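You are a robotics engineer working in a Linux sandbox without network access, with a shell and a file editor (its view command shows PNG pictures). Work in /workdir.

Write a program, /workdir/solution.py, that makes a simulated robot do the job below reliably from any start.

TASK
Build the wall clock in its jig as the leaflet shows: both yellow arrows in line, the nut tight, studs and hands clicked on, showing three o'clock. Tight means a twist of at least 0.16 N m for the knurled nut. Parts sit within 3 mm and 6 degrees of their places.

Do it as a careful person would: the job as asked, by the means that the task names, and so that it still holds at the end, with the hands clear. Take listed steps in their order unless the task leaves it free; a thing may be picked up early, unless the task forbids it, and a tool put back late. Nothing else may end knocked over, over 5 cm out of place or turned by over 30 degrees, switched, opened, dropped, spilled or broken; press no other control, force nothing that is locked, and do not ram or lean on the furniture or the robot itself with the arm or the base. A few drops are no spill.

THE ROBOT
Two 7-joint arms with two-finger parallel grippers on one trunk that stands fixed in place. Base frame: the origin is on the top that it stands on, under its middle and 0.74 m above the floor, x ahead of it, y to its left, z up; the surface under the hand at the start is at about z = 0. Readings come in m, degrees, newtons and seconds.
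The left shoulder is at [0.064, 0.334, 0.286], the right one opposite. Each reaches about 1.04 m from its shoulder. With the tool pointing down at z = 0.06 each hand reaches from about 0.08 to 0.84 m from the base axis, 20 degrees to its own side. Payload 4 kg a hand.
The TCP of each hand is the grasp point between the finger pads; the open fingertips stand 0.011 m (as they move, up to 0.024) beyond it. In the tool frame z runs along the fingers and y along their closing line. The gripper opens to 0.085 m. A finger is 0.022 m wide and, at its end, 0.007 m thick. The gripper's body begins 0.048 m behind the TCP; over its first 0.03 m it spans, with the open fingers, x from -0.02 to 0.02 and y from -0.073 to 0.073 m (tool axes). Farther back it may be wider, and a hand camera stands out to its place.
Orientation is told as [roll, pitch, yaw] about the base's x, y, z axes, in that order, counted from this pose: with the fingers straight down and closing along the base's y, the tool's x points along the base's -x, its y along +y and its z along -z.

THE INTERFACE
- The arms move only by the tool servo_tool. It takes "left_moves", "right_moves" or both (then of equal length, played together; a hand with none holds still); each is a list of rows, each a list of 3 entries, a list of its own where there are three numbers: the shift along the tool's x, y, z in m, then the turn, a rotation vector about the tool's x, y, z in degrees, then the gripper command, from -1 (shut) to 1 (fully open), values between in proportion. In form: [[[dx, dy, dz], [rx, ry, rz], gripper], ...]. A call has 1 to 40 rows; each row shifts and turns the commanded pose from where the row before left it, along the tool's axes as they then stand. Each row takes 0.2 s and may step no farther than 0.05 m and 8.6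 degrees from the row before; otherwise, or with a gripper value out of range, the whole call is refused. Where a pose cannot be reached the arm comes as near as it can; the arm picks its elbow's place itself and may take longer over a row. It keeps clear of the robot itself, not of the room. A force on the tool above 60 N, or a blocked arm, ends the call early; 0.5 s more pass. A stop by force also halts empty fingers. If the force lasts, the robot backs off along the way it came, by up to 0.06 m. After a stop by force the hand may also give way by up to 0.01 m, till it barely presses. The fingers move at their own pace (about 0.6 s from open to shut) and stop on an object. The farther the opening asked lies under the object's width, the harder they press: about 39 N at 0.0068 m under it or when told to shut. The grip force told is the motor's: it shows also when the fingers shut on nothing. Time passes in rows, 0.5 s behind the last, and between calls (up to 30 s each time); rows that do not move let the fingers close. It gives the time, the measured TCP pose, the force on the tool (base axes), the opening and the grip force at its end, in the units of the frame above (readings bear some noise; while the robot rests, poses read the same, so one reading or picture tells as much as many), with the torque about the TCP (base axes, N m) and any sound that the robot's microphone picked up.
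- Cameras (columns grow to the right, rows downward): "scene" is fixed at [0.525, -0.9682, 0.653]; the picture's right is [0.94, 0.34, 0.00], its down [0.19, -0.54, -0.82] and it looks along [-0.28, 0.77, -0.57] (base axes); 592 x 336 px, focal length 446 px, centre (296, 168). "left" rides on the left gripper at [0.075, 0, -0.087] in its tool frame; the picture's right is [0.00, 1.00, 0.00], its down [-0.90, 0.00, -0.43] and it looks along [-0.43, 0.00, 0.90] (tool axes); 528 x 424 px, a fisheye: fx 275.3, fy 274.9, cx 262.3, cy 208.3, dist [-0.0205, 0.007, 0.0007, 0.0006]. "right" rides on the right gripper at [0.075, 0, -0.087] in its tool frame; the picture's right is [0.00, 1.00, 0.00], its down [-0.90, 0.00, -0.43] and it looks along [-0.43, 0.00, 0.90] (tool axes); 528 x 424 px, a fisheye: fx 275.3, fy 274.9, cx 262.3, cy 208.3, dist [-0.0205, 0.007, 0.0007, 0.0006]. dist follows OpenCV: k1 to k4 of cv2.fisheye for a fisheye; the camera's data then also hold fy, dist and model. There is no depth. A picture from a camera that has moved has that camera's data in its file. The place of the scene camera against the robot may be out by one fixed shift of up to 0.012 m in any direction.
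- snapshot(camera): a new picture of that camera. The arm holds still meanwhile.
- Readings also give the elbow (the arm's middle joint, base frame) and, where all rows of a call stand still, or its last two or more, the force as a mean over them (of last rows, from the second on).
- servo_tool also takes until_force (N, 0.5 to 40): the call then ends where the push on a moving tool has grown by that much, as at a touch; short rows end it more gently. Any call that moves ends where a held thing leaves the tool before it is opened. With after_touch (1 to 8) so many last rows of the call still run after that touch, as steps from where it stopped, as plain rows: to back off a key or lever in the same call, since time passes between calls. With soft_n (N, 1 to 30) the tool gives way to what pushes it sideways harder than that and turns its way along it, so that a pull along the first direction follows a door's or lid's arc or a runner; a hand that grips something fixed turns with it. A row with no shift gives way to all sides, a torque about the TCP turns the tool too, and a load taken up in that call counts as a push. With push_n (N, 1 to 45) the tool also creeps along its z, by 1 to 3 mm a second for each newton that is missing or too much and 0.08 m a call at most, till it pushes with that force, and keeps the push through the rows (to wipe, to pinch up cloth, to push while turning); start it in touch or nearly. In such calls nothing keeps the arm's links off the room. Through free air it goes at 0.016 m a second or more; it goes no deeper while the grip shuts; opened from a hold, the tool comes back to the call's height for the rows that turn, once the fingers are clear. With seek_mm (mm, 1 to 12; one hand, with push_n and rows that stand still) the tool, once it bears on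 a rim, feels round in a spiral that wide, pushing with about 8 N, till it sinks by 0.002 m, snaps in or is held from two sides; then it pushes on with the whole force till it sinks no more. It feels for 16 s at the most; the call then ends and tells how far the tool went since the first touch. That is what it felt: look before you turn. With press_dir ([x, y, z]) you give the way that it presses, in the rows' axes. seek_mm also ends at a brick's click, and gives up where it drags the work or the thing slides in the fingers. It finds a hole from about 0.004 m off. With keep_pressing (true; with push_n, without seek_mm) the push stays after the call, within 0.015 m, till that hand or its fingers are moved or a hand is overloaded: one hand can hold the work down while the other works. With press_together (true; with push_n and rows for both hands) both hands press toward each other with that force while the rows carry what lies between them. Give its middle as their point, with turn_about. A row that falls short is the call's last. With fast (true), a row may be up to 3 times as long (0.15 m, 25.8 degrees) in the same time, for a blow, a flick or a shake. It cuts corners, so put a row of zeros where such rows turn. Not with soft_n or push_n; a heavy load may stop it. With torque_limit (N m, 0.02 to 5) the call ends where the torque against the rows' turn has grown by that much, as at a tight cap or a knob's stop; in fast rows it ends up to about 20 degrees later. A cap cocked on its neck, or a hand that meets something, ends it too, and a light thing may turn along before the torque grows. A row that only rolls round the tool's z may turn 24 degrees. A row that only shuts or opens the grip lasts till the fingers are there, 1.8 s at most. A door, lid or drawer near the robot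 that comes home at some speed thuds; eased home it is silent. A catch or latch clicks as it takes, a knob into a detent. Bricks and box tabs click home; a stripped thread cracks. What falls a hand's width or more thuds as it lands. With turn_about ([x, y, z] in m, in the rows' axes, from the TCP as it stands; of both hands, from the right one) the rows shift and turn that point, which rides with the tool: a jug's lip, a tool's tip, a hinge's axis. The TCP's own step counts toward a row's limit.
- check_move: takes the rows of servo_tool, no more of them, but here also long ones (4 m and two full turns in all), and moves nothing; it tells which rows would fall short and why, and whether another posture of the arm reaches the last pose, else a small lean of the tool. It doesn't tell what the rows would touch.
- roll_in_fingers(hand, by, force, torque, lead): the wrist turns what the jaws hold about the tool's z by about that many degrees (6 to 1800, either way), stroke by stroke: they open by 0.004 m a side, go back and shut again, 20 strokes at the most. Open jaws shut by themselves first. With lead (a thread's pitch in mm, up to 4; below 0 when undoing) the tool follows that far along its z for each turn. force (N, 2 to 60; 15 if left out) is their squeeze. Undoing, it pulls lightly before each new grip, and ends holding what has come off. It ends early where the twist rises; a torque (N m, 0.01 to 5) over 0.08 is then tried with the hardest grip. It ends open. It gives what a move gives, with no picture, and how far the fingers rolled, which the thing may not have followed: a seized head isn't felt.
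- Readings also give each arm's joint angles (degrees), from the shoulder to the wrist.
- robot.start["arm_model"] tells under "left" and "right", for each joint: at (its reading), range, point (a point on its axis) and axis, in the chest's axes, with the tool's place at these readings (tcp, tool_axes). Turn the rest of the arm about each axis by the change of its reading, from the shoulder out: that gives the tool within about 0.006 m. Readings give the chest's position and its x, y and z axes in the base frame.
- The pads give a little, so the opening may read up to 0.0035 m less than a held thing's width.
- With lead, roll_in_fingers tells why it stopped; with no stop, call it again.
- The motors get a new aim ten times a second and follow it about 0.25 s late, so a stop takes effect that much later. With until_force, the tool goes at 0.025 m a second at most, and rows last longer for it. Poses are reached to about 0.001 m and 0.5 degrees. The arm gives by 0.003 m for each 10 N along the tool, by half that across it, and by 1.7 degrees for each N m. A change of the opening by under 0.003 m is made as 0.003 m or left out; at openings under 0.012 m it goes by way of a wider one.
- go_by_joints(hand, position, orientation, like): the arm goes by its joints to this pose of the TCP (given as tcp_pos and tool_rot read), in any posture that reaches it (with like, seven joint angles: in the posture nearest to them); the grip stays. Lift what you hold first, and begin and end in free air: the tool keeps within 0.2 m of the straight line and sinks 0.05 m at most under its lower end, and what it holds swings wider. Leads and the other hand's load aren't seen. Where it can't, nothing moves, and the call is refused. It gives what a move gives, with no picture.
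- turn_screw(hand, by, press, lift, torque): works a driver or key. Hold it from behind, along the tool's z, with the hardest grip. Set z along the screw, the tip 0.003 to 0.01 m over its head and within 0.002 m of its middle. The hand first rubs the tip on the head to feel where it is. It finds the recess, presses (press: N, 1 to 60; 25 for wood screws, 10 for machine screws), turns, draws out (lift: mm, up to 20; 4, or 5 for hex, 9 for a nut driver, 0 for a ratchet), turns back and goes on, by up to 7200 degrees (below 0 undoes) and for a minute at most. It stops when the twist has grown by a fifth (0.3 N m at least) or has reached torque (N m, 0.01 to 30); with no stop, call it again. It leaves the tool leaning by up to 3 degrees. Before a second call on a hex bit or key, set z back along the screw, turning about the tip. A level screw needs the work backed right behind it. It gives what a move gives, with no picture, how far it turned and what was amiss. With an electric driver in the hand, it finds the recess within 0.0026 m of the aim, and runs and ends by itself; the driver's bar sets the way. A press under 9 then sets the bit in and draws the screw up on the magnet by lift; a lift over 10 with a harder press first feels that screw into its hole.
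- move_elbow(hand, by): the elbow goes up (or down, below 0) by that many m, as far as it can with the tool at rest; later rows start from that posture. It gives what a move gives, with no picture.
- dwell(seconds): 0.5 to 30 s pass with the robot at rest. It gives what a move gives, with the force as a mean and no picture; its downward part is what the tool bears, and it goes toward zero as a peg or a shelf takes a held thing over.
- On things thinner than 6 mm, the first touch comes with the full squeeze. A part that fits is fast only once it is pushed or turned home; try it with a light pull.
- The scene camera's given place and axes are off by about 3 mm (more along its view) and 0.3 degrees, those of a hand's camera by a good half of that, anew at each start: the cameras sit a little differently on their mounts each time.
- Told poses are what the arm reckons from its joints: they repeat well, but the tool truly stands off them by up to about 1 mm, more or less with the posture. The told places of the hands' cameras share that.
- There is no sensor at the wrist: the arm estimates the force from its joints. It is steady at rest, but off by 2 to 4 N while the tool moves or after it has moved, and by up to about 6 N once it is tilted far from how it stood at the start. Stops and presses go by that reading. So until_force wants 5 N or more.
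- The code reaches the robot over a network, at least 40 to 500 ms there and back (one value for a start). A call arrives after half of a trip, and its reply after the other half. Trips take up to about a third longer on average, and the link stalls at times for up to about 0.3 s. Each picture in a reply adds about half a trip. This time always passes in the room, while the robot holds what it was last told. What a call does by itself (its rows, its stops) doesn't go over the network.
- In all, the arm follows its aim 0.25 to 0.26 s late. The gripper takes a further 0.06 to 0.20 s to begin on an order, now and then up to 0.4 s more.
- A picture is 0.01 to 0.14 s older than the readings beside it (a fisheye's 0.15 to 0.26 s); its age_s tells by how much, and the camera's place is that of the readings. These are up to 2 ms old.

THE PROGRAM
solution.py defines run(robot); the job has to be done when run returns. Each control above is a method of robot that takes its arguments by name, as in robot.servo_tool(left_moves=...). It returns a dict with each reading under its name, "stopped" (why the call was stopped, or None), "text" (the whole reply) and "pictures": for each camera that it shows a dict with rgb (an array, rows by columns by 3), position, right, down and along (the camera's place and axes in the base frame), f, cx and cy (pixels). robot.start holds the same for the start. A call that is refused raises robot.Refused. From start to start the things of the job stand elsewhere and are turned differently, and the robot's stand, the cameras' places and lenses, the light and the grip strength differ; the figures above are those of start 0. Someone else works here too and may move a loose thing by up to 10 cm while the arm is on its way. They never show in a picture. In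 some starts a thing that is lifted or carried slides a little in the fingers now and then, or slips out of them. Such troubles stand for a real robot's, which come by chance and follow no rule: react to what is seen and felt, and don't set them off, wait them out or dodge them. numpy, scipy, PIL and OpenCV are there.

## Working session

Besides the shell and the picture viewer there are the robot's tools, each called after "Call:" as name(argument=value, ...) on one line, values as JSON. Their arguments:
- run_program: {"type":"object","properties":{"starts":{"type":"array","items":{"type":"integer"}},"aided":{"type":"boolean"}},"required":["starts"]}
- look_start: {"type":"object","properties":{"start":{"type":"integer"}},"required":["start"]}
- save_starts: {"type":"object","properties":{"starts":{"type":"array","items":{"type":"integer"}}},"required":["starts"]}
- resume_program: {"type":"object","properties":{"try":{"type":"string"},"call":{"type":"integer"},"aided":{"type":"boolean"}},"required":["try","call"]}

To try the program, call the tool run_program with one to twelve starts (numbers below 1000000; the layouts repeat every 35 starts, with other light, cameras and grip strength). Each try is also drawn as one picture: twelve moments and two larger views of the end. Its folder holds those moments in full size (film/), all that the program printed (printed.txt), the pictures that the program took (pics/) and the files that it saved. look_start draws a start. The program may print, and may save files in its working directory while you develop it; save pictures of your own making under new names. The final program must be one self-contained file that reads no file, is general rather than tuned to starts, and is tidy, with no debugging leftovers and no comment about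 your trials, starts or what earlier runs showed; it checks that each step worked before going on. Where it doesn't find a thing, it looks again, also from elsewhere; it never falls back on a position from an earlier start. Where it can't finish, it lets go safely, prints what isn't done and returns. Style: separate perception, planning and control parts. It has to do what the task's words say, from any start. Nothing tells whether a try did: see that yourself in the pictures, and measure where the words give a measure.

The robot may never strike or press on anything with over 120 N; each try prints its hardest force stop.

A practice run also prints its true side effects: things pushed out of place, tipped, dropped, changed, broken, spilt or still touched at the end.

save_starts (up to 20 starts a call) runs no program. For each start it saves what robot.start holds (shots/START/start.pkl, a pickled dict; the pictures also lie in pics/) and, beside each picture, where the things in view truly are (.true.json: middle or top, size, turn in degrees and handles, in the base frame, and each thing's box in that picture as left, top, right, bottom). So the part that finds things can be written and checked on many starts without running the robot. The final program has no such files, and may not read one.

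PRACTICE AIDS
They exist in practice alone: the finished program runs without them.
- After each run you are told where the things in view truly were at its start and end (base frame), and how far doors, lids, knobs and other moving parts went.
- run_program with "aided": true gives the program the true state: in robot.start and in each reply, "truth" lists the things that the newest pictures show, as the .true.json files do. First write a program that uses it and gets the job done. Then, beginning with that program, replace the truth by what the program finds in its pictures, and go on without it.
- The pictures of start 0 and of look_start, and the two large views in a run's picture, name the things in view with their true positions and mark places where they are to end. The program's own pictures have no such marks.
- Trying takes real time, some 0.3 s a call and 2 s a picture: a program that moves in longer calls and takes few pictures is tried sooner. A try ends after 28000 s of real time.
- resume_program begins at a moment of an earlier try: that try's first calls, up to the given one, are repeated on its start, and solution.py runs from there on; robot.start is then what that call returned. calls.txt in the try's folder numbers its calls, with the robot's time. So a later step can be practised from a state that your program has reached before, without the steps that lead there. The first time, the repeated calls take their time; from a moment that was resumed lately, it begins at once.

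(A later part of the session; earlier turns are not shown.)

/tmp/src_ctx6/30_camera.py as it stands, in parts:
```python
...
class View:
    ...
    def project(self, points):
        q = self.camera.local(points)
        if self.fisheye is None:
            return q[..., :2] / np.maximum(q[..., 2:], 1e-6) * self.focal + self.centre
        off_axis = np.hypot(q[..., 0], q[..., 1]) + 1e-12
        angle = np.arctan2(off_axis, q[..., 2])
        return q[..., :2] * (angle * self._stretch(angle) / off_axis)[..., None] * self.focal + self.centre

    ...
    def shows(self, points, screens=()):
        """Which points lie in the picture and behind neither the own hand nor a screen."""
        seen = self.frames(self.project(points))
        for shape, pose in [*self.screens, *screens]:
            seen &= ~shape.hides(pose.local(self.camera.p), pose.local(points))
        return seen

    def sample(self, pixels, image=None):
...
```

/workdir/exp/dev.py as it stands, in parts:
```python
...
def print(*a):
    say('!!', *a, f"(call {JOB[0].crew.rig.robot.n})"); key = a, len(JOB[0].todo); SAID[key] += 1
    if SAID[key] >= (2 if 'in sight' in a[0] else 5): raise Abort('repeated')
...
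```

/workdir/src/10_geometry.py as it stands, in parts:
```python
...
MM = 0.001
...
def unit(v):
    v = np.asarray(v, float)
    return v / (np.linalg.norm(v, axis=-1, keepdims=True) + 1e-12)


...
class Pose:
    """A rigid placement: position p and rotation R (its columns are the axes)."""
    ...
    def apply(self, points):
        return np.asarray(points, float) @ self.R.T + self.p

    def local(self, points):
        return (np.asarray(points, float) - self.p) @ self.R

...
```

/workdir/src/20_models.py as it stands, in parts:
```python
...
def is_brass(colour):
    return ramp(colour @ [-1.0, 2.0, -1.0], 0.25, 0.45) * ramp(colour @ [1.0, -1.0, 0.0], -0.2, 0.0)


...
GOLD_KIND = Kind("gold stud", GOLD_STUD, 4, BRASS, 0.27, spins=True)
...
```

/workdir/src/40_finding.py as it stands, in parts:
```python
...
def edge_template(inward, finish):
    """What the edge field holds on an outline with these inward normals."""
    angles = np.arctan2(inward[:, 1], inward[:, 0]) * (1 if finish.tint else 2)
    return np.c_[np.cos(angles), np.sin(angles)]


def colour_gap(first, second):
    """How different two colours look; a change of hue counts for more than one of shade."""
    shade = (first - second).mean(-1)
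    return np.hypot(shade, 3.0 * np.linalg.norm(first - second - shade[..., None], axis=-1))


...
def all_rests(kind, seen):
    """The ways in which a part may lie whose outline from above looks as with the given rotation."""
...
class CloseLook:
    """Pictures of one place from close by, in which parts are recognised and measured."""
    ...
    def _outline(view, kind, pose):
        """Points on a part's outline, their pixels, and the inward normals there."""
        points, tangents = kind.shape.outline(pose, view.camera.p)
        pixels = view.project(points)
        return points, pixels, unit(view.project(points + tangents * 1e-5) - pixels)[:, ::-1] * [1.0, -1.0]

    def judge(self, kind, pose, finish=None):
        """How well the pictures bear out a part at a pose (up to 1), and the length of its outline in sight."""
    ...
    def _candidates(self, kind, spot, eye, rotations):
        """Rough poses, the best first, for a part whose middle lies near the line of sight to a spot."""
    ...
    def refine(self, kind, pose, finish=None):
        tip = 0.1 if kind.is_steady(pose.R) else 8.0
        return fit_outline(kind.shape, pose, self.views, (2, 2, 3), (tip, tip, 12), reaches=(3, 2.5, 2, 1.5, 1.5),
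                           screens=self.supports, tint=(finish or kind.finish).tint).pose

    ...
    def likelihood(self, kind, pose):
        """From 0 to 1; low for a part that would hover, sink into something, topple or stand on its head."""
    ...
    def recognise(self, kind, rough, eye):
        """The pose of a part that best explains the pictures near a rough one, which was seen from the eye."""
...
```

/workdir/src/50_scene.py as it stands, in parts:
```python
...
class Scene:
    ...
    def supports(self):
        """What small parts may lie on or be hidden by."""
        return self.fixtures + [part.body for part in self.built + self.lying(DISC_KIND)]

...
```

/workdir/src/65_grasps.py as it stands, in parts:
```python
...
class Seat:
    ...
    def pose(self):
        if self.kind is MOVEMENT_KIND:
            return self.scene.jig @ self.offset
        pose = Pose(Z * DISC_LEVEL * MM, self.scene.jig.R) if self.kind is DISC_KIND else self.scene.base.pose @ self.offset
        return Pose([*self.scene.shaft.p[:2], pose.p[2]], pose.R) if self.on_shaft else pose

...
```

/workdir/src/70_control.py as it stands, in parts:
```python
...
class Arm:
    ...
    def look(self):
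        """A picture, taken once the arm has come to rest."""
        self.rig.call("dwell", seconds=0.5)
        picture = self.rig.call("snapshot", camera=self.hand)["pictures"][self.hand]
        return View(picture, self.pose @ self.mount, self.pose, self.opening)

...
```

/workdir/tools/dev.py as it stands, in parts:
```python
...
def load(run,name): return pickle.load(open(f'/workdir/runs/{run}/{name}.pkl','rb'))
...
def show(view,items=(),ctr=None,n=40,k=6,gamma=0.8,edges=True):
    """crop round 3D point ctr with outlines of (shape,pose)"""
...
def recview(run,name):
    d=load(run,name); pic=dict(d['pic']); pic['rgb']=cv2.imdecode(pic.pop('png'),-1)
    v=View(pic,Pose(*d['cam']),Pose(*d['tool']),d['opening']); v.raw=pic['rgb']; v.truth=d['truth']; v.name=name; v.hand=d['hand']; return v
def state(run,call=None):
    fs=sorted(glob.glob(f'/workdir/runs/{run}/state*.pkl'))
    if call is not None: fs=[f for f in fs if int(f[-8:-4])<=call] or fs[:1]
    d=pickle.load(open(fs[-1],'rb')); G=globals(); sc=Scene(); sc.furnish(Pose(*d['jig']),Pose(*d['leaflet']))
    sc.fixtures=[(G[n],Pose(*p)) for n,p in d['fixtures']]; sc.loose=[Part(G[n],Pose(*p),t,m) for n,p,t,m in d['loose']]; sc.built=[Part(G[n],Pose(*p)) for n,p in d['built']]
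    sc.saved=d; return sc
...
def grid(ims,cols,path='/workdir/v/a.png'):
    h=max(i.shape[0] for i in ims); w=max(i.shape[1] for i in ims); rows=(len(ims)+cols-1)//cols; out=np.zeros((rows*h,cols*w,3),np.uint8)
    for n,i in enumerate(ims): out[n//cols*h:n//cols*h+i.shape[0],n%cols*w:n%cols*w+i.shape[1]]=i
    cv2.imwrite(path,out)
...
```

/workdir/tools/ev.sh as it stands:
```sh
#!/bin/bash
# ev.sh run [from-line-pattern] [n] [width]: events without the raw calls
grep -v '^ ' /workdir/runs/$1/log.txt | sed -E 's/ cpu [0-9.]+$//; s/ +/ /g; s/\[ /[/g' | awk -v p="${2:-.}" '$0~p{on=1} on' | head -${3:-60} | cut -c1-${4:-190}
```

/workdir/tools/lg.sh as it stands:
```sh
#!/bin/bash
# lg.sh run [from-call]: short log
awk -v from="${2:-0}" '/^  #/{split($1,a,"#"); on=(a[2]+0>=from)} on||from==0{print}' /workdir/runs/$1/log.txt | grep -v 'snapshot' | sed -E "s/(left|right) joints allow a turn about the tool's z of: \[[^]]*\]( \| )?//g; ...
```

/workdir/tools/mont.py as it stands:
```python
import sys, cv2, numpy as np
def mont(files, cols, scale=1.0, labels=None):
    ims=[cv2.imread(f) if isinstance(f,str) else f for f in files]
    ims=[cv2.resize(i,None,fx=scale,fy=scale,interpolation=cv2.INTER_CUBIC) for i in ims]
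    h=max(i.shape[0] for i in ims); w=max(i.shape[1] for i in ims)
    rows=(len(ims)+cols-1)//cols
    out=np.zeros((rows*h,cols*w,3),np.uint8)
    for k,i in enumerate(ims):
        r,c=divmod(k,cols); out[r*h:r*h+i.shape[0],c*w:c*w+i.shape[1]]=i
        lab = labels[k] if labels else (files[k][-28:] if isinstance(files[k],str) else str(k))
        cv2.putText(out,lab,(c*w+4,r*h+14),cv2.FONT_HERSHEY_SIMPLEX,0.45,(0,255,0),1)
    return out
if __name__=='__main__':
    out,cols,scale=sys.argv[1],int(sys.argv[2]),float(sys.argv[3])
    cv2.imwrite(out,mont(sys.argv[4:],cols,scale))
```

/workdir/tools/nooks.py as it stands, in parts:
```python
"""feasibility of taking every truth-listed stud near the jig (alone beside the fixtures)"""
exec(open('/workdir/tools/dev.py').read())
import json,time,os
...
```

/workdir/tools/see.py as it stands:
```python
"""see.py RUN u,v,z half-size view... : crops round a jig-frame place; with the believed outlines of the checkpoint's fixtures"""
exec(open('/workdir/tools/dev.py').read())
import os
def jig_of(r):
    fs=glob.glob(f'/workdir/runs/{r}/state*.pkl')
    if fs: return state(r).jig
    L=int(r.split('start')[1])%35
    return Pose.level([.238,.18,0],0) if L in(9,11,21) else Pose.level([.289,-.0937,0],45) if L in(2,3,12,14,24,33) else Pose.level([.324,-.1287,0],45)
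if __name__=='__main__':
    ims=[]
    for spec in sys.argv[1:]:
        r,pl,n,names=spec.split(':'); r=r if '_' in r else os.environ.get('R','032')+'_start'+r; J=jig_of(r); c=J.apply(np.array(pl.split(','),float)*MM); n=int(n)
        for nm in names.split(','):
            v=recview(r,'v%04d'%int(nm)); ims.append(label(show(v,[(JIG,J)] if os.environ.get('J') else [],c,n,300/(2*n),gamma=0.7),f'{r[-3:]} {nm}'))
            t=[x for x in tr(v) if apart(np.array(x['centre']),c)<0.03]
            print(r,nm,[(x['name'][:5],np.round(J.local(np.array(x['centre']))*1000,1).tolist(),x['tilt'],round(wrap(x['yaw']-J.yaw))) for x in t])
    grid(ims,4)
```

```bash
cd /workdir; tools/ev.sh 034_start148 'shove gold' 14 260; tools/lg.sh 034_start148 270 200 | grep -v dwell | head -6; R=034 J=1 python3 tools/see.py 148:-63,-30,15:70:257,264,267,271,277,280 | cut -c1-250; cat src/50_scene.py
```

```text
> shove gold stud@[-65.4 -21.3 11.7] tilt 0 yaw 14.5 tr 0.40
> stroke left from [-92.7 10.8 32.8] way [-5. -20. 0.] open 0.05 press 0.0
> shoved True
== clear t=413 call 176
> stock ['v0179', 'v0182'] at [-65.4 -21.3 12.7]: ['gold 0.40'] gold stud@[-63.5 -34.7 11.7] tilt 0 yaw 108.0 tr 0.32
> search gold stud missing 1 spared 0
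> move gold stud@[-63.5 -34.7 11.7] tilt 0 yaw 108.0 tr 0.32 -> rest 0 right cost 2.0 slant 12 spare 6.0 w 17.6
> confirm v0269 True gold stud@[-63.5 -34.7 11.7] tilt 0 yaw 108.0 tr 0.32
!! Setback: the fingers missed the gold stud. (call 274)
== clear t=620 call 275
> stock ['v0278', 'v0281'] at [-63.5 -34.7 12.7]: ['gold 0.32'] 
> search gold stud missing 1 spared 1
== movement t=628 call 281
> move movement@[-206.6 5.9 -1.2] tilt 0 yaw -131.1 tr 0.57 -> movement left cost 2.2 slant 0 spare 6.0 w 55.6
 #270 {} t=610.3 r n=1 p=[ 308.1 -193.7 80.6] r=[0.1, -12.1, -132.2] F=[-0.1, 1.5, -1.0] w=0.03 g=0.1 
 #271 {'until_force': 8.0} t=613.9 r n=15 p=[ 301.2 -200.9 36.5] r=[0.1, -12.2, -132.2] F=[0.8, 0.8, -0.2] w=0.03 g=0.0 
 #272 {} t=615.1 r n=1 p=[ 303.8 -200.2 42.3] r=[0.3, -11.8, -132.2] F=[2.8, -1.0, 13.9] w=0.0096 g=40.7 
 #273 {} t=616.7 r n=1 p=[ 303.7 -200.1 42.4] r=[0.3, -11.8, -132.2] F=[0.1, -0.5, -1.2] w=0.03 g=0.1 
 #274 {} t=618.1 r n=3 p=[ 303.9 -197.4 81.6] r=[0.3, -12.0, -132.2] F=[-0.4, 0.6, -0.9] w=0.03 g=0.2 
!! Setback: the fingers missed the gold stud. (call 274)
034_start148 257 []


# ======================================================================================
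# Perception: what is known of the scene
# ======================================================================================

SURE = 0.08


class Part:
    """A part with its pose. Trust is how well pictures bore it out; it sinks as tries on it fail."""

    def __init__(self, kind, pose, trust=1.0, measured=True):
        self.kind, self.pose, self.trust, self.measured = kind, pose, trust, measured

    @property
    def body(self):
        return self.kind.shape, self.pose

    @property
    def middle(self):
        return self.pose.apply(self.kind.middle)

    def covers(self, point, eye):
        """Whether the part lies on the line of sight through a point."""
        beyond = point + unit(point - eye) * 0.03
        return self.kind.shape.hides(self.pose.local(eye), self.pose.local([beyond]), 2.2 * MM)[0]


class Scene:
    """The fixtures, the parts that lie about, and the parts that are built in."""

    def __init__(self):
        self.jig = self.leaflet = None
        self.room = [(TABLE, Pose()), (UNSEEN, Pose()), *TRUNK]
        self.fixtures = []
        self.loose = []
        self.built = []
        self.last_stops = []

    def furnish(self, jig, leaflet):
        self.jig, self.leaflet = jig, leaflet
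        self.room = [(TABLE, Pose()), (LEAFLET_STAND, leaflet), (BACK_WALL, Pose(leaflet.p, jig.R)),
                     (SIDE_WALL, jig), *TRUNK]
        self.fixtures = [(JIG, jig)]

    def lying(self, kind):
        """The loose parts of a kind, the most trusted first."""
        return sorted((part for part in self.loose if part.kind is kind), key=lambda part: -part.trust)

    def wanted(self, kind):
        """How many parts of a kind are still to be built in."""
        return kind.count - sum(part.kind is kind for part in self.built)

    def missing(self, kind):
        """How many of the wanted parts of a kind haven't been found for sure."""
        return max(0, self.wanted(kind) - sum(part.trust > kind.least_score + SURE for part in self.lying(kind)))

    def supports(self):
        """What small parts may lie on or be hidden by."""
        return self.fixtures + [part.body for part in self.built + self.lying(DISC_KIND)]

    def screens(self):
        """What stands high enough to hide parts from above."""
        return self.room[1:] + [body for body in self.supports() if body[0] not in (TRAY, RACK)]

    def bodies(self, but=None):
        return self.room + self.fixtures + [part.body for part in self.built + self.loose if part is not but]

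    def ground(self, points):
        """The height of what lies under each point."""
        tops = [(shape.top_under(pose.local(points)), pose.p[2]) for shape, pose in self.supports()]
        return np.max([np.where(top > 0, top + level, 0.0) for top, level in tops], 0)

    def over_hole(self, point):
        """Whether a point lies over one of the disc's holes, whose rings look much like white studs."""
        holes = np.array(list(HOUR_SPOTS.values())) * MM
        return any(apart(pose.apply(holes), point).min() < 8 * MM for shape, pose in self.supports() if shape is DISC)

    def settled(self, kind, pose):
        """A measured pose, lowered or raised onto what the part nearly rests on."""
        feet = pose.apply(kind.feet)
        gap = (feet[:, 2] - self.ground(feet)).min()
        return pose.raised(-gap) if abs(gap) < 2.6 * MM else pose

    @property
    def base(self):
        """What the next parts are built onto: the movement, and later the disc."""
        return [part for part in self.built if part.kind in (MOVEMENT_KIND, DISC_KIND)][-1]

    @property
    def shaft(self):
        return self.built[0].pose

    def refit_clock(self, view, screens=()):
        """Follows the clock, which has some play in its jig, in a picture; tells whether that showed it."""
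        def refit(shape, part, guesses, play, twist):
            hiding = [*screens, *(other.body for other in self.built
                                  if other is not part and not (shape is STUD_RING and other.kind in STUD_KINDS))]
            return max((fit_outline(shape, guess, [view], (play, play, 0.1), (0.05, 0.05, twist), screens=hiding,
                                    reaches=(reach, 0.6 * reach, 3, 2, 1.5, 1.5)) for guess, reach in guesses),
                       key=lambda fit: fit.score)

        def follow(part, fit, parts):
            motion = Pose.level([*fit.pose.p[:2], part.pose.p[2]], fit.pose.yaw) @ part.pose.inverse()
            for each in parts:
                each.pose = motion @ each.pose

        movement, base = self.built[0], self.base
        if base is not movement:
            disc = refit(DISC, base, [(base.pose, 4), (base.pose, 12)], 3, 3)
            if disc.score < 0.35:
                return False
            follow(base, disc, self.built)
            studs = None if self.wanted(WHITE_KIND) else refit(STUD_RING, base, [(base.pose, 4), (base.pose, 8)], 0.5, 3)
            if studs and studs.score > 0.35 and studs.length > 80:
                follow(base, studs, self.built)
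        guesses = [(movement.pose.shifted(offset), 4) for offset in [0 * X, *(2 * MM * COMPASS[::2])]]
        shaft = refit(SHAFT, movement, guesses, 2, 0.05)
        seen = shaft.score > 0.42 and shaft.length > 15 and apart(shaft.pose.p, base.pose.p) < (
            4 * MM if base is movement else 2 * MM)
        if seen:
            follow(movement, shaft, [part for part in self.built if part.kind not in (DISC_KIND, *STUD_KINDS)])
        return seen or base is not movement

    def confirm(self, part, view):
        """Brings a loose part's pose up to date from one picture; tells whether it may still be there."""
        look, kind = CloseLook([view], self.supports()), part.kind
        points = part.pose.apply(kind.shape.points)
        if view.shows(points + unit(view.camera.p - points) * 4 * MM, self.supports()).mean() < 0.55:
            return True
        fit = max((look.judge(kind, fit_outline(
            kind.shape, part.pose, [view], (2, 2, 0.1), (0.1, 0.1, 8), reaches=(reach, 3, 2, 1.5, 1.5),
            screens=self.supports(), tint=finish.tint).pose, finish)
            for reach in (3, 7) for finish in (kind.finish, Finish(None, kind.finish.hue))), key=lambda fit: fit.score)
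        part.measured = fit.score > 0.65 * kind.least_score
        if part.measured:
            part.pose = fit.pose
        return part.measured

    def find_on_seat(self, kind, seat, views):
        """The best fit for a part that sits on its seat or stands straight above it."""
        look = CloseLook(views, self.supports())
        play = 2.5 if kind is MOVEMENT_KIND else 0.4
        return max((look.judge(kind, fit_outline(
            kind.shape, seat.raised(height * MM), views, (play, play, 1), (0.3, 0.3, 4), screens=self.supports(),
            reaches=(2 + 2 * play, 3, 2, 1.5, 1.5), tint=kind.finish.tint).pose)
            for height in range(0, 3 if kind is MOVEMENT_KIND else 24, 2)), key=lambda fit: fit.score)

    def find_hand(self, kind, seat, views):
        """The best fit for a hand on its seat, whichever way it points."""
        look = CloseLook(views, [body for body in self.supports() if body[0] is not kind.shape])
        guesses = [seat @ Pose.level(Z * 0, yaw) for yaw in range(-42, 43, 3)]
        return max((look.judge(kind, fit_outline(kind.shape, guess, views, (0.7, 0.7, 0.3), (0.3, 0.3, 4),
                                                 screens=look.supports, tint=kind.finish.tint).pose)
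                    for guess in guesses), key=lambda fit: fit.score)

    def take_stock(self, views, place, radius, hints=()):
        """Brings the list of loose parts round a place into line with close pictures of it.

        Hints are parts that may lie there, roughly as given.
        """
        look, eye = CloseLook(views, self.supports()), views[0].camera.p
        plans = [Plan(view, place, radius + 0.045, self.room[1:]) for view in views]

        def within(point, slack=0.0):
            return apart(point, place) < radius + slack and all(
                view.shows(point[None] + unit(view.camera.p - point) * 0.016, self.screens())[0] for view in views)

        def fits_for(kind, others):
            """Fits for the parts of a kind that were known or hinted at, and for those that show from above."""
            fits = [look.judge(kind, look.refine(kind, part.pose)) for part in stale if part.kind is kind]
            leads = [(match.score, match.pose, plan.view) for plan in plans
                     for match in plan.matches(kind.shape, kind.middle, usual_rests(kind), kind.finish, kind.count + 2)
                     if match.score > 0.3 and within(match.pose.apply(kind.middle), 0.008)]
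            leads += [(0.0, part.pose, views[0]) for part in hints if part.kind is kind]
            for score, pose, view in sorted(leads, key=lambda lead: -lead[0]):
                if not any(part.covers(pose.apply(kind.middle), view.camera.p) for part in others) and (
                        score == 0.0 or look.glimpse(kind, pose, view) > 0.5 * kind.least_score):
                    fits.append(look.recognise(kind, pose, view.camera.p))
                    others = others + [Part(kind, fits[-1].pose)] * (fits[-1].score > kind.least_score + SURE)
            return fits

        stale = [part for part in self.loose if part.kind is not DISC_KIND and within(part.middle)]
        self.loose = [part for part in self.loose if part not in stale]
        taken = [part for part in self.loose + self.built if part.kind not in (DISC_KIND, MOVEMENT_KIND)]
        taken += self.lying(MOVEMENT_KIND)
        found = []
        for kind in filter(self.missing, SMALL_KINDS):
            plain = [part for _, part in found if part.trust > 0.55 and part.kind.radius > 1.3 * kind.radius]
            for fit in fits_for(kind, taken + plain):
                trust = fit.score * look.likelihood(kind, fit.pose) ** 0.2
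                if trust > kind.least_score + 0.2 * self.over_hole(fit.pose.p):
                    found.append((look.merit(kind, fit), Part(kind, self.settled(kind, fit.pose), trust)))
        for _, part in sorted(found, key=lambda entry: -entry[0]):
            if not any(part.covers(other.middle, eye) or other.covers(part.middle, eye) for other in taken):
                taken.append(part)
                self.loose.append(part)


def find_hole(view, seat, screens):
    """The middle of the hole at a stud's seat, as far as a picture shows it better than the whole disc does."""
    fit = fit_outline(HOLE_RING, seat, [view], (1, 1, 0.05), (0.01,) * 3, reaches=(3, 2, 1.5, 1.5), screens=screens)
    return fit.pose.p if fit.score > 0.33 and fit.length > 35 and apart(fit.pose.p, seat.p) < 1.6 * MM else seat.p


def measure_load(view, load):
    """A held part's pose in the tool frame, as it shows between the fingers; it may have slid down in them."""
    look, kind = CloseLook([view], []), load.kind
    swing = (6, 4, 3) if kind in WASHER_KINDS else (0.4, 2.5, 3)

    def option(slide, spin, reach, tint):
        guess = (view.tool @ load.pose @ Pose.level(Z * 0, spin)).raised(-slide * MM)
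        pose = fit_outline(kind.shape, guess, [view], (2, 0.4, 0.3 + 0.1 * slide), swing, view.tool.R,
                           (reach, 3, 2, 1.5, 1.5), tint=tint).pose
        fit = Fit(view.tool.inverse() @ pose, look.judge(kind, pose, Finish(tint)).score)
        return fit.score * np.exp(-(apart(pose.p, guess.p) / (6 * MM)) ** 2) * (0.85 if slide or spin else 1.0), fit

    slides = () if kind in WASHER_KINDS else np.arange(2, min(10, kind.shape.high[2] / MM - 1), 2)
    spins = (-12, -8, -4, 4, 8, 12) if kind in HAND_KINDS else ()
    starts = [(0, 0, 3), (0, 0, 7), *((slide, 0, 3) for slide in slides), *((0, spin, 3) for spin in spins)]
    return max((option(*start, tint) for start in starts for tint in {None, kind.finish.tint}),
               key=lambda entry: entry[0])[1]


class Survey:
    """Pictures from high up of the table round a place, and the spots in them that may hold a part."""

    SHARP = 1.75 * MM

    def __init__(self, scene, centre, radius, spin=0.0):
        self.scene, self.centre, self.radius, self.spin = scene, centre, radius, spin
        self.views, self.aims, self.checked = [], [], collections.defaultdict(list)
        self._matches = {}

    def next_aim(self):
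        """Where to point the camera next; None once all has been seen."""
        ticks = np.arange(-self.radius, self.radius, 0.03)
        cells = np.stack(np.meshgrid(self.centre[0] + ticks, self.centre[1] + ticks, [0.012]), -1).reshape(-1, 3)
        cells = cells[(apart(cells, self.centre) < self.radius) & (cells[:, 0] > -0.05)]
        for shape, pose in self.scene.room[1:] + self.scene.supports():
            for height in (0.006, 0.045):
                cells = cells[shape.distance(pose.local(cells + Z * height)) > 4 * MM]
        for aim in self.aims:
            cells = cells[apart(cells, aim) > 0.07]
        for view in self.views:
            near = np.linalg.norm(cells - view.camera.p, axis=1) < self.SHARP * view.focal[0]
            cells = cells[~(view.shows(cells, self.scene.screens()) & near)]
        if not len(cells):
            return None
        worth = np.exp(-(apart(cells, self.centre) / (0.6 * self.radius)) ** 2)
        gain = np.exp(-(apart(cells[:, None], cells) / 0.13) ** 2) @ worth
        self.aims.append(cells[gain.argmax()] * [1.0, 1.0, 0.0])
        return self.aims[-1]

    def _redraw(self, view):
        plans = [Plan(view, view.at_height(view.centre - [0, 60], 0.012), 0.33, self.scene.screens())]
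        if self.scene.built:
            top = self.scene.ground(self.scene.jig.apply([[0.04, 0.0, 0.075]]))[0]
            plans.append(Plan(view, self.scene.jig.p + Z * (top + 0.006), 0.1, self.scene.room[1:]))
        return plans

    def _match(self, view, kind):
        matches = [match for plan in self._redraw(view)
                   for match in plan.matches(kind.shape, kind.middle, usual_rests(kind), kind.finish, 6 + kind.count)]
        look = CloseLook([view], [])
        return [Fit(match.pose, (match.score + look.glimpse(kind, match.pose, view)) / 2) for match in matches]

    def best_sighting(self, kind, in_vain):
        """The most promising sighting of a kind that hasn't had a close look yet, as a part; nil trust if none.

        Spots that have been looked at in vain before count for less.
        """
        def weighed(match):
            visits = sum(apart(match.pose.apply(kind.middle), spot) < 0.015 for spot in in_vain)
            return Part(kind, match.pose, match.score * 0.8 ** (visits + 2 * self.scene.over_hole(match.pose.p)))

        known = [part for part in self.scene.loose + self.scene.built if part.kind in SMALL_KINDS]
        self._matches.update({(view, kind): self._match(view, kind) for view in self.views
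                              if (view, kind) not in self._matches})
        sightings = [(weighed(match), view) for view in self.views for match in self._matches[view, kind]]
        for part, view in sorted(sightings, key=lambda sighting: -sighting[0].trust):
            if (apart(part.middle, self.centre) < self.radius
                    and all(apart(part.middle, spot) > 0.02 for spot in self.checked[kind])
                    and not any(other.covers(part.middle, view.camera.p) for other in known)):
                return part
        return Part(kind, Pose(), 0.0)Traceback (most recent call last):
  File "/workdir/tools/see.py", line 14, in <module>
    v=recview(r,'v%04d'%int(nm)); ims.append(label(show(v,[(JIG,J)] if os.environ.get('J') else [],c,n,300/(2*n),gamma=0.7),f'{r[-3:]} {nm}'))
  File "<string>", line 52, in recview
  File "<string>", line 6, in load
FileNotFoundError: [Errno 2] No such file or directory: '/workdir/runs/034_start148/v0264.pkl'
```

```bash
cd /workdir; R=034 python3 tools/see.py 148:-63,-32,13:40:179,182,269,278,281 | cut -c1-250; ls runs/034_start148/v01[5-7]*.pkl | tr '\n' ' ' | sed 's#runs/034_start148/##g'; python3 - <<'E'
import json,glob
for f in glob.glob('/workdir/shots/8/pics/*.true.json'):
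    t=json.load(open(f)); t=t.get('things',t) if isinstance(t,dict) else t
    print(f[-20:],[(x['centre'],x['tilt']) for x in t if 'gold' in x['name']])
E
```

```text
034_start148 179 []
034_start148 182 []
034_start148 269 []
034_start148 278 []
034_start148 281 []
v0151.pkl v0155.pkl v0168.pkl v0171.pkl v0179.pkl /000_scene.true.json [([0.518, -0.369, 0.008], 0), ([0.298, -0.365, 0.008], 0), ([0.434, -0.035, 0.008], 0)]
/000_right.true.json [([0.518, -0.369, 0.008], 0), ([0.298, -0.365, 0.008], 0), ([0.434, -0.035, 0.008], 0)]
s/000_left.true.json [([0.518, -0.369, 0.008], 0), ([0.298, -0.365, 0.008], 0), ([0.434, -0.035, 0.008], 0)]
```

View /workdir/v/a.png

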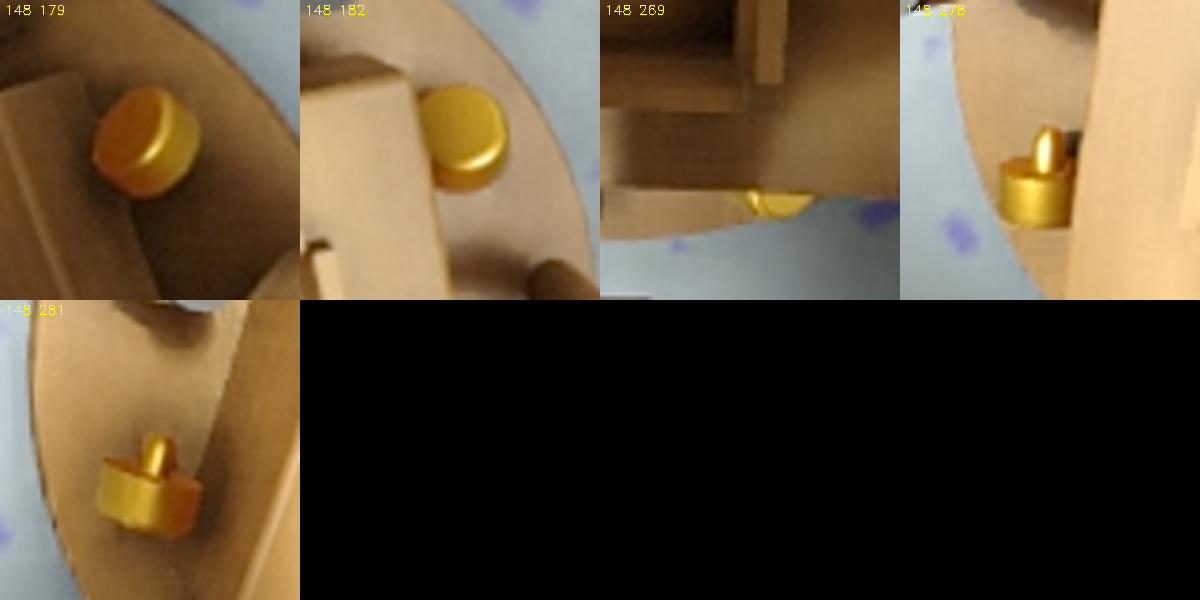

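```bash
cd /workdir; sed -n 1,215p src/40_finding.py
```

```text
# ======================================================================================
# Perception: finding things
# ======================================================================================

COMPASS = np.array([direction(angle) for angle in range(0, 360, 45)])


def edge_field(colour, finish, blur):
    """Edges beside a hue as complex numbers of size 0 to 1: up the tint, or with doubled angle for any step."""
    rise_y, rise_x = np.gradient(finish.tint(colour) if finish.tint else colour, axis=(0, 1))
    field = rise_x + 1j * rise_y
    if not finish.tint:
        field = (field ** 2).sum(-1)
        field /= np.sqrt(np.abs(field)) + 1e-9
    size = np.abs(field).astype(np.float32)
    field /= np.sqrt(size ** 2 + (0.7 * cv2.dilate(size, np.ones((7, 7), np.uint8))) ** 2 + 0.04 ** 2) / 1.22
    if finish.hue:
        field *= cv2.dilate(cv2.blur(finish.hue(colour).astype(np.float32), (2, 2)), np.ones((5, 5), np.uint8))
    return cv2.GaussianBlur(np.dstack([field.real, field.imag]).astype(np.float32), (0, 0), blur)


def edge_template(inward, finish):
    """What the edge field holds on an outline with these inward normals."""
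    angles = np.arctan2(inward[:, 1], inward[:, 0]) * (1 if finish.tint else 2)
    return np.c_[np.cos(angles), np.sin(angles)]


def colour_gap(first, second):
    """How different two colours look; a change of hue counts for more than one of shade."""
    shade = (first - second).mean(-1)
    return np.hypot(shade, 3.0 * np.linalg.norm(first - second - shade[..., None], axis=-1))


def correlate(field, offsets, template, low, high):
    """For the cells from low to high: how well an edge field bears out an outline at these offsets from them."""
    cells = np.round(offsets).astype(int)
    first, last = cells.min(0), cells.max(0)
    kernel = np.zeros((*(last - first + 1)[::-1], 2), np.float32)
    np.add.at(kernel, tuple((cells - first).T[::-1]), template / len(cells))
    shift = np.c_[np.eye(2), -(low + first)]
    window = cv2.warpAffine(field, shift, tuple(map(int, high - low + last - first + 1)), flags=cv2.INTER_NEAREST)
    return cv2.matchTemplate(window, kernel, cv2.TM_CCORR)


class Plan:
    """A picture redrawn as if seen from straight above a level plane."""

    def __init__(self, view, centre, span, screens=()):
        self.view = view
        self.cell = float(np.clip(view.pixel_size(centre) * 1.1, 1 * MM, 2 * MM))
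        ticks = np.arange(-span, span, self.cell)
        self.corner = centre - [span, span, 0.0]
        coarse = np.stack(np.meshgrid(centre[0] + ticks[::4], centre[1] + ticks[::4], centre[2:]), -1)[:, :, 0]
        shown = view.shows(coarse.reshape(-1, 3), screens).reshape(coarse.shape[:2]).astype(np.uint8)
        shown = cv2.resize(shown, (len(ticks), len(ticks)), interpolation=cv2.INTER_NEAREST)
        self.shown = cv2.erode(shown, np.ones((5, 5), np.uint8))
        pixels = cv2.warpAffine(view.project(coarse).astype(np.float32), 4 * np.eye(2, 3), self.shown.shape,
                                borderMode=cv2.BORDER_REPLICATE)
        self.colour = np.log(view.sample(pixels) + 0.05)

    def matches(self, shape, middle, rotations, finish=PLAIN, count=1):
        """The best places for a shape's outline from above, with the shape's given point on the plane."""
        field = edge_field(self.colour, finish, 0.8) * self.shown[..., None]
        best, which = np.full(self.shown.shape, -1.0, np.float32), np.zeros(self.shown.shape, np.uint8)
        for number, rotation in enumerate(rotations):
            points, tangents = shape.outline(Pose(-rotation @ middle, rotation), Z * 50.0)
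            keep = (np.abs(tangents[:, 2]) < 0.9) & (np.abs(points[:, 2]) < 0.012)
            score = correlate(field, points[keep, :2] / self.cell, edge_template(np.cross(Z, tangents[keep]), finish),
                              np.zeros(2), np.array(best.shape[::-1]) - 1)
            which[score > best] = number
            best = np.maximum(best, score)
        peaks = np.argwhere((best == cv2.dilate(best, np.ones((9, 9), np.uint8))) & (best > 0.1))
        peaks = sorted(map(tuple, peaks), key=lambda cell: -best[cell])[:count]
        return [Fit(Pose(self.corner + self.cell * np.r_[cell[::-1], 0.0] - rotations[which[cell]] @ middle,
                         rotations[which[cell]]), float(best[cell])) for cell in peaks]


def find_fixture(view, shape, level, screens):
    """The best place for a jig, tray or rack in a picture from high up; level is the height of its top."""
    plan = Plan(view, view.at_height(view.centre - [0, 40], level), 0.42, screens)
    fits = [fit_outline(shape, match.pose, [view], (5, 5, 0.1), (0.1, 0.1, 4), screens=screens)
            for match in plan.matches(shape, Z * level, yaws(5), count=4)]
    return max((fit for fit in fits if view.shows(fit.pose.apply(shape.points), screens).mean() > 0.8),
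               key=lambda fit: fit.score, default=Fit(Pose(), 0.0))


def find_leaflet(view, jig):
    """The best place for the white sheet that leans back behind the jig."""
    guesses = [jig @ Pose([ahead, aside, 0.0], turn(Y, LEAFLET_LEAN))
               for ahead in np.arange(0.14, 0.32, 0.02) for aside in np.arange(-0.18, 0.19, 0.03)]
    fits = [fit_outline(LEAFLET, guess, [view], (15, 20, 0.1), (0.1, 0.1, 3), jig.R, (10, 6, 3, 2), tint=whiteness)
            for guess in guesses]
    return max(fits, key=lambda fit: fit.score * fit.length)


def measure_disc(views, rough, screens=()):
    """The disc near a rough pose, turned to its yellow arrow; the score is nil if no arrow shows."""
    depth = 6 if len(views) > 1 else 0.1
    pose = fit_outline(DISC, rough, views, (8, 8, depth), (0.1, 0.1, 0.1), reaches=(10, 6, 3), screens=screens).pose
    angles = np.arange(0.0, 360.0, 2.0)
    ring = pose.apply([(ARROW_RING * direction(angle) + DISC_THICKNESS * Z) * MM for angle in angles])
    yellow = np.zeros(len(angles))
    for view in views:
        colour = np.log(view.sample(view.project(ring)) + 0.05)
        tinge = colour[:, :2].min(1) - colour[:, 2]
        yellow = np.maximum(yellow, (tinge - max(0.0, np.median(tinge))) * view.shows(ring, screens))
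    yellow = sum(np.roll(yellow, step) for step in range(-2, 3)) / 5
    if yellow.max() < 0.22:
        return Fit(pose, 0.0)
    pose = pose @ Pose.level(np.zeros(3), angles[yellow.argmax()])
    return fit_outline(DISC, pose, views, (3, 3, depth), (0.1, 0.1, 3), screens=screens)


def find_disc(view, screens):
    """The best place for the disc, on its pedestal or on the table, in a picture from high up."""
    top = Z * DISC_THICKNESS * MM
    plans = [Plan(view, view.at_height(view.centre - [0, 40], level + top[2]), 0.42, screens)
             for level in (PEDESTAL.high[2], 0.0)]
    fits = [measure_disc([view], match.pose, screens)
            for plan in plans for match in plan.matches(DISC, top, [np.eye(3)], count=2)]
    return max(fits, key=lambda fit: fit.score, default=Fit(Pose(), 0.0))


def yaws(step, rotation=np.eye(3)):
    return [turn(Z, yaw) @ rotation for yaw in np.arange(0.0, 360.0, step)]


def usual_rests(kind):
    """The ways in which a part most often lies."""
    if kind.two_sided:
        return [np.eye(3), *(yaws(36, turn(Y, 55))[:5] if kind is STEEL_KIND else [])]
    if kind.spins:
        return [np.eye(3), *yaws(30, turn(Y, 90)), *(yaws(45, turn(Y, 45)) if kind is GOLD_KIND else [])]
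    return yaws(6) + ([] if kind is MOVEMENT_KIND else yaws(6, turn(X, 90)))


def all_rests(kind, seen):
    """The ways in which a part may lie whose outline from above looks as with the given rotation."""
    if kind.spins:
        tilts = np.arange(0, 91 if kind.two_sided else 181, 15)
        return [rotation for tilt in tilts
                for rotation in yaws(360.0 / max(1, round(20 * np.sin(np.radians(tilt)))), turn(Y, tilt))]
    if kind is MOVEMENT_KIND:
        return [turn(Z, yaw) @ seen for yaw in (-4, 0, 4, 86, 90, 94, 176, 180, 184, 266, 270, 274)]
    return [turn(Z, heading(seen[:, 0]) + back + yaw) @ turn(Y, pitch) @ turn(X, roll)
            for back in (0, 180) for yaw in (-8, -4, 0, 4, 8) for pitch in (-40, -25, -12, 0, 12, 25, 40)
            for roll in (0, 45, -45, 90, -90, 180)]


def steady_variants(kind, pose):
    """The steady poses of a round part whose thickest portion lies where it does in a given pose."""
    centre = Z * kind.shape.high[2] / 2
    rotations = [turn(Z, heading(pose.axis) + back) @ turn(Y, tilt) for tilt, back in ((0, 0), (90, 0), (90, 180), (180, 0))]
    return [Pose(pose.apply(centre) - rotation @ centre, rotation) for rotation in rotations]


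class CloseLook:
    """Pictures of one place from close by, in which parts are recognised and measured."""

    def __init__(self, views, supports):
        self.views, self.supports = views, supports
        self.field = functools.lru_cache(maxsize=None)(
            lambda view, finish, blur: edge_field(np.log(view.rgb + 0.05), finish, blur))
        self.hue = functools.lru_cache(maxsize=None)(
            lambda view, finish: finish.hue(np.log(view.rgb + 0.05)).astype(np.float32))

    @staticmethod
    def _outline(view, kind, pose):
        """Points on a part's outline, their pixels, and the inward normals there."""
        points, tangents = kind.shape.outline(pose, view.camera.p)
        pixels = view.project(points)
        return points, pixels, unit(view.project(points + tangents * 1e-5) - pixels)[:, ::-1] * [1.0, -1.0]

    def judge(self, kind, pose, finish=None):
        """How well the pictures bear out a part at a pose (up to 1), and the length of its outline in sight."""
        finish = finish or kind.finish
        findings, total = [], 0
        for view in self.views:
            points, pixels, inward = self._outline(view, kind, pose)
            shown = view.shows(points + unit(view.camera.p - points) * 2 * MM, self.supports)
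            total, pixels, inward = total + len(points), pixels[shown], inward[shown]
            if not shown.any():
                return Fit(pose, 0.0)
            inside, outside = pixels + 1.7 * inward, pixels - 2.2 * inward
            agreement = (view.sample(pixels, self.field(view, finish, 0.6)) * edge_template(inward, finish)).sum(1)
            contrast = colour_gap(*(np.log(view.sample(side) + 0.05) for side in (inside, outside)))
            hue = view.sample(inside, self.hue(view, finish)) if finish.hue else np.ones(len(inside))
            findings.append(np.c_[agreement, ramp(contrast, 0.0, 0.3), hue, inward])
        findings = np.vstack(findings)
        facing = np.maximum(0.0, findings[:, 3:] @ COMPASS[:, :2].T) ** 2
        agreement, _, hue = findings[:, :3].mean(0)
        least_agreement, least_contrast = np.sort(findings[:, :2].T @ facing / (facing.sum(0) + 1.0))[:, :3].mean(1)
        score = ((agreement + least_agreement) / 2 * ramp(least_contrast, 0.3, 0.78) * ramp(hue, 0.2, 0.6)
                 * ramp(len(findings) / total, 0.3, 0.55))
        return Fit(pose, max(0.0, float(score)), len(findings) * kind.shape.spacing / len(self.views))

    def _candidates(self, kind, spot, eye, rotations):
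        """Rough poses, the best first, for a part whose middle lies near the line of sight to a spot."""
        sight = shortest_turn(Z, eye - spot)
        across = np.arange(-1.0, 1.01, 0.125) * max(0.008, 0.3 * kind.radius)
        places = spot + np.stack(np.meshgrid(across, across, np.arange(-16, 17) * MM), -1).reshape(-1, 3) @ sight.T
        scores = np.zeros((len(rotations), len(places)), np.float32)
        for view in self.views:
            field, centre = self.field(view, kind.finish, 1.0), view.project(spot)
            cells = np.round(np.clip(view.project(places), centre - 60, centre + 60)).astype(int)
            low, high = cells.min(0), cells.max(0)
            for row, rotation in zip(scores, rotations):
                _, pixels, inward = self._outline(view, kind, Pose(spot - rotation @ kind.middle, rotation))
                match = correlate(field, pixels - centre, edge_template(inward, kind.finish), low, high)
                row += match[tuple((cells - low).T[::-1])] * len(pixels) ** 0.4
        return [Pose(places[scores[i].argmax()] - rotations[i] @ kind.middle, rotations[i])
                for i in np.argsort(-scores.max(1))]
```

```bash
cd /workdir; sed -n 215,270p src/40_finding.py; sed -n 70,140p tools/dev.py | cut -c1-260; cat tools/stock.py | cut -c1-260
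```

```text
    def refine(self, kind, pose, finish=None):
        tip = 0.1 if kind.is_steady(pose.R) else 8.0
        return fit_outline(kind.shape, pose, self.views, (2, 2, 3), (tip, tip, 12), reaches=(3, 2.5, 2, 1.5, 1.5),
                           screens=self.supports, tint=(finish or kind.finish).tint).pose

    def glimpse(self, kind, pose, view):
        """How well one picture alone bears out a part near a rough pose."""
        single = copy.copy(self)
        single.views = [view]
        return single.judge(kind, single.refine(kind, pose)).score

    def likelihood(self, kind, pose):
        """From 0 to 1; low for a part that would hover, sink into something, topple or stand on its head."""
        feet = pose.apply(kind.feet)
        for shape, place in self.supports:
            feet = feet[~shape.in_hole(place.local(feet))]
        if not len(feet):
            return 0.0
        gaps = np.min([feet[:, 2]] + [shape.distance(place.local(feet)) for shape, place in self.supports], 0)
        touching = gaps < max(gaps.min(), 0.0) + 1.5 * MM
        overhang = ((feet[touching] - pose.apply(kind.shape.points.mean(0))) @ COMPASS.T).min(0).max()
        propped = np.ptp((feet[:, 2] - gaps)[touching]) > 2.5 * MM
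        rests = max(np.exp(-(gaps.min() / (3 * MM)) ** 2), 0.45 if gaps.min() > 0 else 0.1) * (gaps.min() > -4.5 * MM)
        steady = 1.0 if kind.is_steady(pose.R) else 0.88 if propped else 0.55 if pose.tilt > 25 else 0.25
        upside_down = pose.tilt > 125 and not kind.two_sided and kind is not GOLD_KIND
        return rests * steady * (1.0 - 0.4 * ramp(overhang, 1 * MM, 3 * MM)) * (0.8 if upside_down else 1.0)

    def merit(self, kind, fit):
        """How much of the pictures a fit explains, and how likely it is."""
        return fit.score ** 3 * fit.length * self.likelihood(kind, fit.pose)

    def recognise(self, kind, rough, eye):
        """The pose of a part that best explains the pictures near a rough one, which was seen from the eye."""
        poses = self._candidates(kind, rough.apply(kind.middle), eye, all_rests(kind, rough.R))
        if self.judge(kind, self.refine(kind, poses[0])).score < 0.4 * kind.least_score:
            return Fit(rough, 0.0)
        groups = collections.defaultdict(list)
        for pose in poses:
            steady = kind.is_steady(pose.R)
            group = groups[round(pose.tilt / 45) if steady else None]
            if len(group) < (2 if steady else 4) and all(kind.turn_between(pose, other) > 25 for other in group):
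                group.append(pose)
        merit = functools.partial(self.merit, kind)
        best = max((self.judge(kind, self.refine(kind, pose)) for group in groups.values() for pose in group), key=merit)
        variants = steady_variants(kind, best.pose) if kind.spins else []
        best = max([best, *(self.judge(kind, self.refine(kind, pose)) for pose in variants)], key=merit)
        return self._right_way_up(kind, best) if kind is WHITE_KIND and abs(best.pose.axis[2]) > 0.99 else best

    def _right_way_up(self, kind, fit):
        """Settles whether a stud stands on its pin or on its head, whose side may look darker than the table."""
        options = [self.judge(kind, self.refine(kind, pose, finish), finish)
                   for pose in (fit.pose, fit.pose @ Pose(2 * kind.middle, turn(X, 180)))
                   for finish in (kind.finish, Finish(None, kind.finish.hue))]
        return Fit(max(options, key=functools.partial(self.merit, kind)).pose, fit.score, fit.length)
    import re; out=[]
    for l in open(f'/workdir/runs/{run}/log.txt'):
        m=re.match(r"> stock (\[.*?\]) at \[(.*?)\]",l)
        if m: out.append((eval(m[1]),np.array(m[2].split(),float)*MM))
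    return out
def crew_of(run,call):
    """a Crew standing as it did at the checkpoint before a call (for planning only)"""
    G=globals()
    if 'Crew' not in G:
        for f in sorted(glob.glob('/workdir/src/[7-9]*.py')): exec(compile(open(f).read(),f,'exec'),G)
    sc=state(run,call); st=dict(start(int(run.split('start')[1])%35))
    class R: start=st
    cr=Crew(Rig(R),sc)
    import re; qs=dict(zip('lr',sc.saved['joints']))
    for l in open(f'/workdir/runs/{run}/log.txt'):
        m=re.match(r'  #(\d+) ',l)
        if m and sc.saved['call']<int(m[1])<=call:
            for h,w,q in re.findall(r' ([lr]) n=\d+ .*?w=([\d.]+) .*?q=\[(.*?)\]',l): qs[h]=np.array(q.split(),float); cr.rig.readings[{'l':'left','r':'right'}[h]+'_width']=float(w)
    for a,q,m in zip((cr.left,cr.right),qs.values(),sc.saved['mounts']):
        T=a.chain.forward(q)[0]; a.mount=Pose(*m)
        cr.rig.readings.update({a.hand+'_joint angles':q,a.hand+'_tcp_pos':T.p,a.hand+'_tool_rot':Rotation.from_matrix(T.R@DOWN).as_euler('xyz',degrees=True)})
        if a.hand in sc.saved['parked']: cr.parked.add(a)
        if a.hand==sc.saved['active']: cr.active=a
    return cr
def who(points,bodies,radius=0):
    names={id(v):k for k,v in globals().items() if isinstance(v,Shape)}
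    return [names.get(id(b[0]),n) for n,b in enumerate(bodies) if touches(points,[b],radius)]
def why(cr,part,goal,spare=0.006,n=8):
    pl=GraspPlanner(cr); part.pose=tidy_pose(part.kind,part.pose); gs=sorted(pl._grasps(part,goal,spare),key=lambda g:g[0]); print(len(gs),'grasps')
    for arm in cr.arms():
        m=cr.planner(arm,but=part); res=collections.Counter()
        for c,g in gs:
            T=part.pose@g.tool; hit=set().union(*[who(p.apply(g.probes),m.bodies+[m.column]) for p in (T,backed(T,.02),backed(T,.045),T.raised(LIFT))])
            if hit: res['hand '+str(hit)]+=1; continue
            qs=list(arm.chain.postures(backed(T,STAND_OFF)))
            if not qs: res['no posture']+=1; continue
            q=m.posture_for(backed(T,STAND_OFF),[T,T.raised(LIFT)])
            if q is None: res['links '+str(who(arm.chain.limbs(qs[0])[1],m.bodies,m.LINK_RADIUS+.008))]+=1; continue
            res['ok' if any(pl.landings(m,goal,g,q)) else 'no landing']+=1
        print(arm.hand,res.most_common(n),'bodies',len(m.bodies))
def escape(cr,arm,q=None):
    m=cr.mover(arm); q=arm.joints if q is None else q; T,l=arm.chain.limbs(q)
    print(arm.hand,np.round(q),'at',np.round(T.p*1000),'lean %.0f'%angle_between(T.axis,-Z),'links',who(l,m.bodies,m.LINK_RADIUS),who(l,m.bodies,m.LINK_RADIUS+.008),'hand',who(T.apply(m.probes),m.bodies+[m.column]),who(T.apply(m.probes),m.bodies+[m.column],0.0
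    for h in (0.02,0.05,0.1,0.2,0.3):
        t=arm.chain.follow(q,[T.raised(h)])
        if t is None: print('   up',h,'no follow'); break
        T2,l2=arm.chain.limbs(t[-1]); print('   up',h,who(l2,m.bodies,m.LINK_RADIUS),who(T2.apply(m.probes),m.bodies+[m.column],0.008))
exec(open('/workdir/tools/miss.py').read().split("if __name__")[0])
for a in sys.argv[1:]:
    r,n,name=a.split(':'); r='025_start'+r if '_' not in r else r; ns,pl=pair_of(r,n); t=thing_of(r,n,name); c=np.array(t['centre']); kind=TN[t['name']]
    sc=state(r,int(n[1:])); vs=[recview(r,m) for m in ns]; place=sc.jig.apply(pl); sc.loose=[p for p in sc.loose if p.kind is DISC_KIND]; t0=time.time()
    R=np.eye(3) if kind.spins else turn(Z,t['yaw']+90); sc.take_stock(vs,place,0.05,[Part(kind,Pose(place-R@kind.middle,R))] if apart(place,c)<0.012 else [])
    print(a,'tilt',t['tilt'],'%.1fs'%(time.time()-t0),[f'{p.kind.name} {apart(p.middle,c)*1000:.0f}mm t{p.pose.tilt:.0f} {p.trust:.2f}' for p in sc.loose if p.kind is not DISC_KIND])
```

```bash
cd /workdir; cat > /tmp/a.py <<'E'
exec(open('/workdir/tools/dev.py').read())
r='034_start148'; sc=state(r,275); J=sc.jig; ims=[]
for ns in ((179,182),(278,281)):
    vs=[recview(r,'v%04d'%n) for n in ns]; look=CloseLook(vs,sc.supports()); kind=GOLD_KIND
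    place=J.apply(np.array([-63.5,-34.7,12.7])*MM)
    f=look.recognise(kind,Pose(place),vs[0].camera.p)
    print(ns,f.score,np.round(J.local(f.pose.p)*1000,1),f.pose.tilt,look.likelihood(kind,f.pose))
    poses=look._candidates(kind,place,vs[0].camera.p,all_rests(kind,np.eye(3)))
    fs=[look.judge(kind,look.refine(kind,p)) for p in poses[:12]]
    print([(round(x.score,2),round(x.pose.tilt),np.round(J.local(x.pose.p)*1000).tolist()) for x in fs[:12]])
    f=max(fs,key=lambda x:x.score)
    for v in vs:
        ims.append(show(v,[(kind.shape,f.pose)],place,30,5,0.7))
        u=v.project(place).astype(int); h=is_brass(np.log(v.rgb+0.05))[u[1]-30:u[1]+30,u[0]-30:u[0]+30]
        ims.append(cv2.resize(np.dstack([(h*255).astype(np.uint8)]*3),None,fx=5,fy=5,interpolation=0))
        points,pixels,inward=look._outline(v,kind,f.pose); shown=v.shows(points+unit(v.camera.p-points)*2*MM,look.supports)
        a,b=[np.log(v.sample(s)+0.05)[shown] for s in (pixels+1.7*inward,pixels-2.2*inward)]
        print('  in',np.round(np.median(a,0),2),'out',np.round(np.median(b,0),2),'hue',is_brass(a).mean().round(2),'contrast',np.round(np.percentile(colour_gap(a,b),[10,50,90]),2),'agree',(v.sample(pixels,look.field(v,kind.finish,0.6))*edge_template(inward,kind.finish)).sum(1)[shown].mean().round(2),shown.mean().round(2))
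grid(ims,4)
E
OMP_NUM_THREADS=1 python3 /tmp/a.py
```

```text
(179, 182) 0.3415573596185162 [-63.5 -34.7  10. ] 0.0050768445813914615 0.7315474988194758
[(0.35, 0, [-64.0, -35.0, 10.0]), (0.38, 17, [-62.0, -34.0, 10.0]), (0.29, 30, [-65.0, -33.0, 12.0]), (0.36, 13, [-63.0, -35.0, 10.0]), (0.28, 45, [-64.0, -32.0, 12.0]), (0.28, 29, [-61.0, -34.0, 12.0]), (0.29, 45, [-64.0, -32.0, 12.0]), (0.25, 137, [-63.0, -38.0, 18.0]), (0.27, 23, [-65.0, -35.0, 12.0]), (0.25, 135, [-63.0, -38.0, 18.0]), (0.28, 165, [-65.0, -35.0, 18.0]), (0.28, 11, [-64.0, -36.0, 11.0])]
  in [-1.01 -1.52 -2.64] out [-1.78 -2.2  -2.78] hue 0.6 contrast [0.95 1.4  1.79] agree 0.4 1.0
  in [-0.73 -1.18 -2.43] out [-0.55 -0.77 -1.17] hue 0.99 contrast [1.65 2.34 2.91] agree 0.59 0.81
(278, 281) 0.22978428559899294 [-62.6 -34.4  15.2] 89.9980653871959 0.856746540385907
[(0.22, 45, [-61.0, -37.0, 12.0]), (0.13, 29, [-67.0, -40.0, 8.0]), (0.18, 11, [-63.0, -37.0, 11.0]), (0.2, 146, [-64.0, -39.0, 16.0]), (0.24, 25, [-60.0, -38.0, 10.0]), (0.15, 150, [-65.0, -39.0, 17.0]), (0.21, 139, [-66.0, -41.0, 10.0]), (0.15, 19, [-61.0, -37.0, 10.0]), (0.14, 74, [-61.0, -35.0, 20.0]), (0.18, 30, [-64.0, -37.0, 12.0]), (0.14, 45, [-70.0, -37.0, 9.0]), (0.17, 45, [-66.0, -38.0, 14.0])]
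  in [-0.59 -0.92 -2.31] out [-0.49 -0.78 -1.29] hue 0.77 contrast [0.61 1.8  2.71] agree 0.35 0.64
  in [-0.98 -1.42 -2.42] out [-1.12 -1.56 -2.4 ] hue 0.61 contrast [0.33 1.14 1.4 ] agree 0.34 1.0
```

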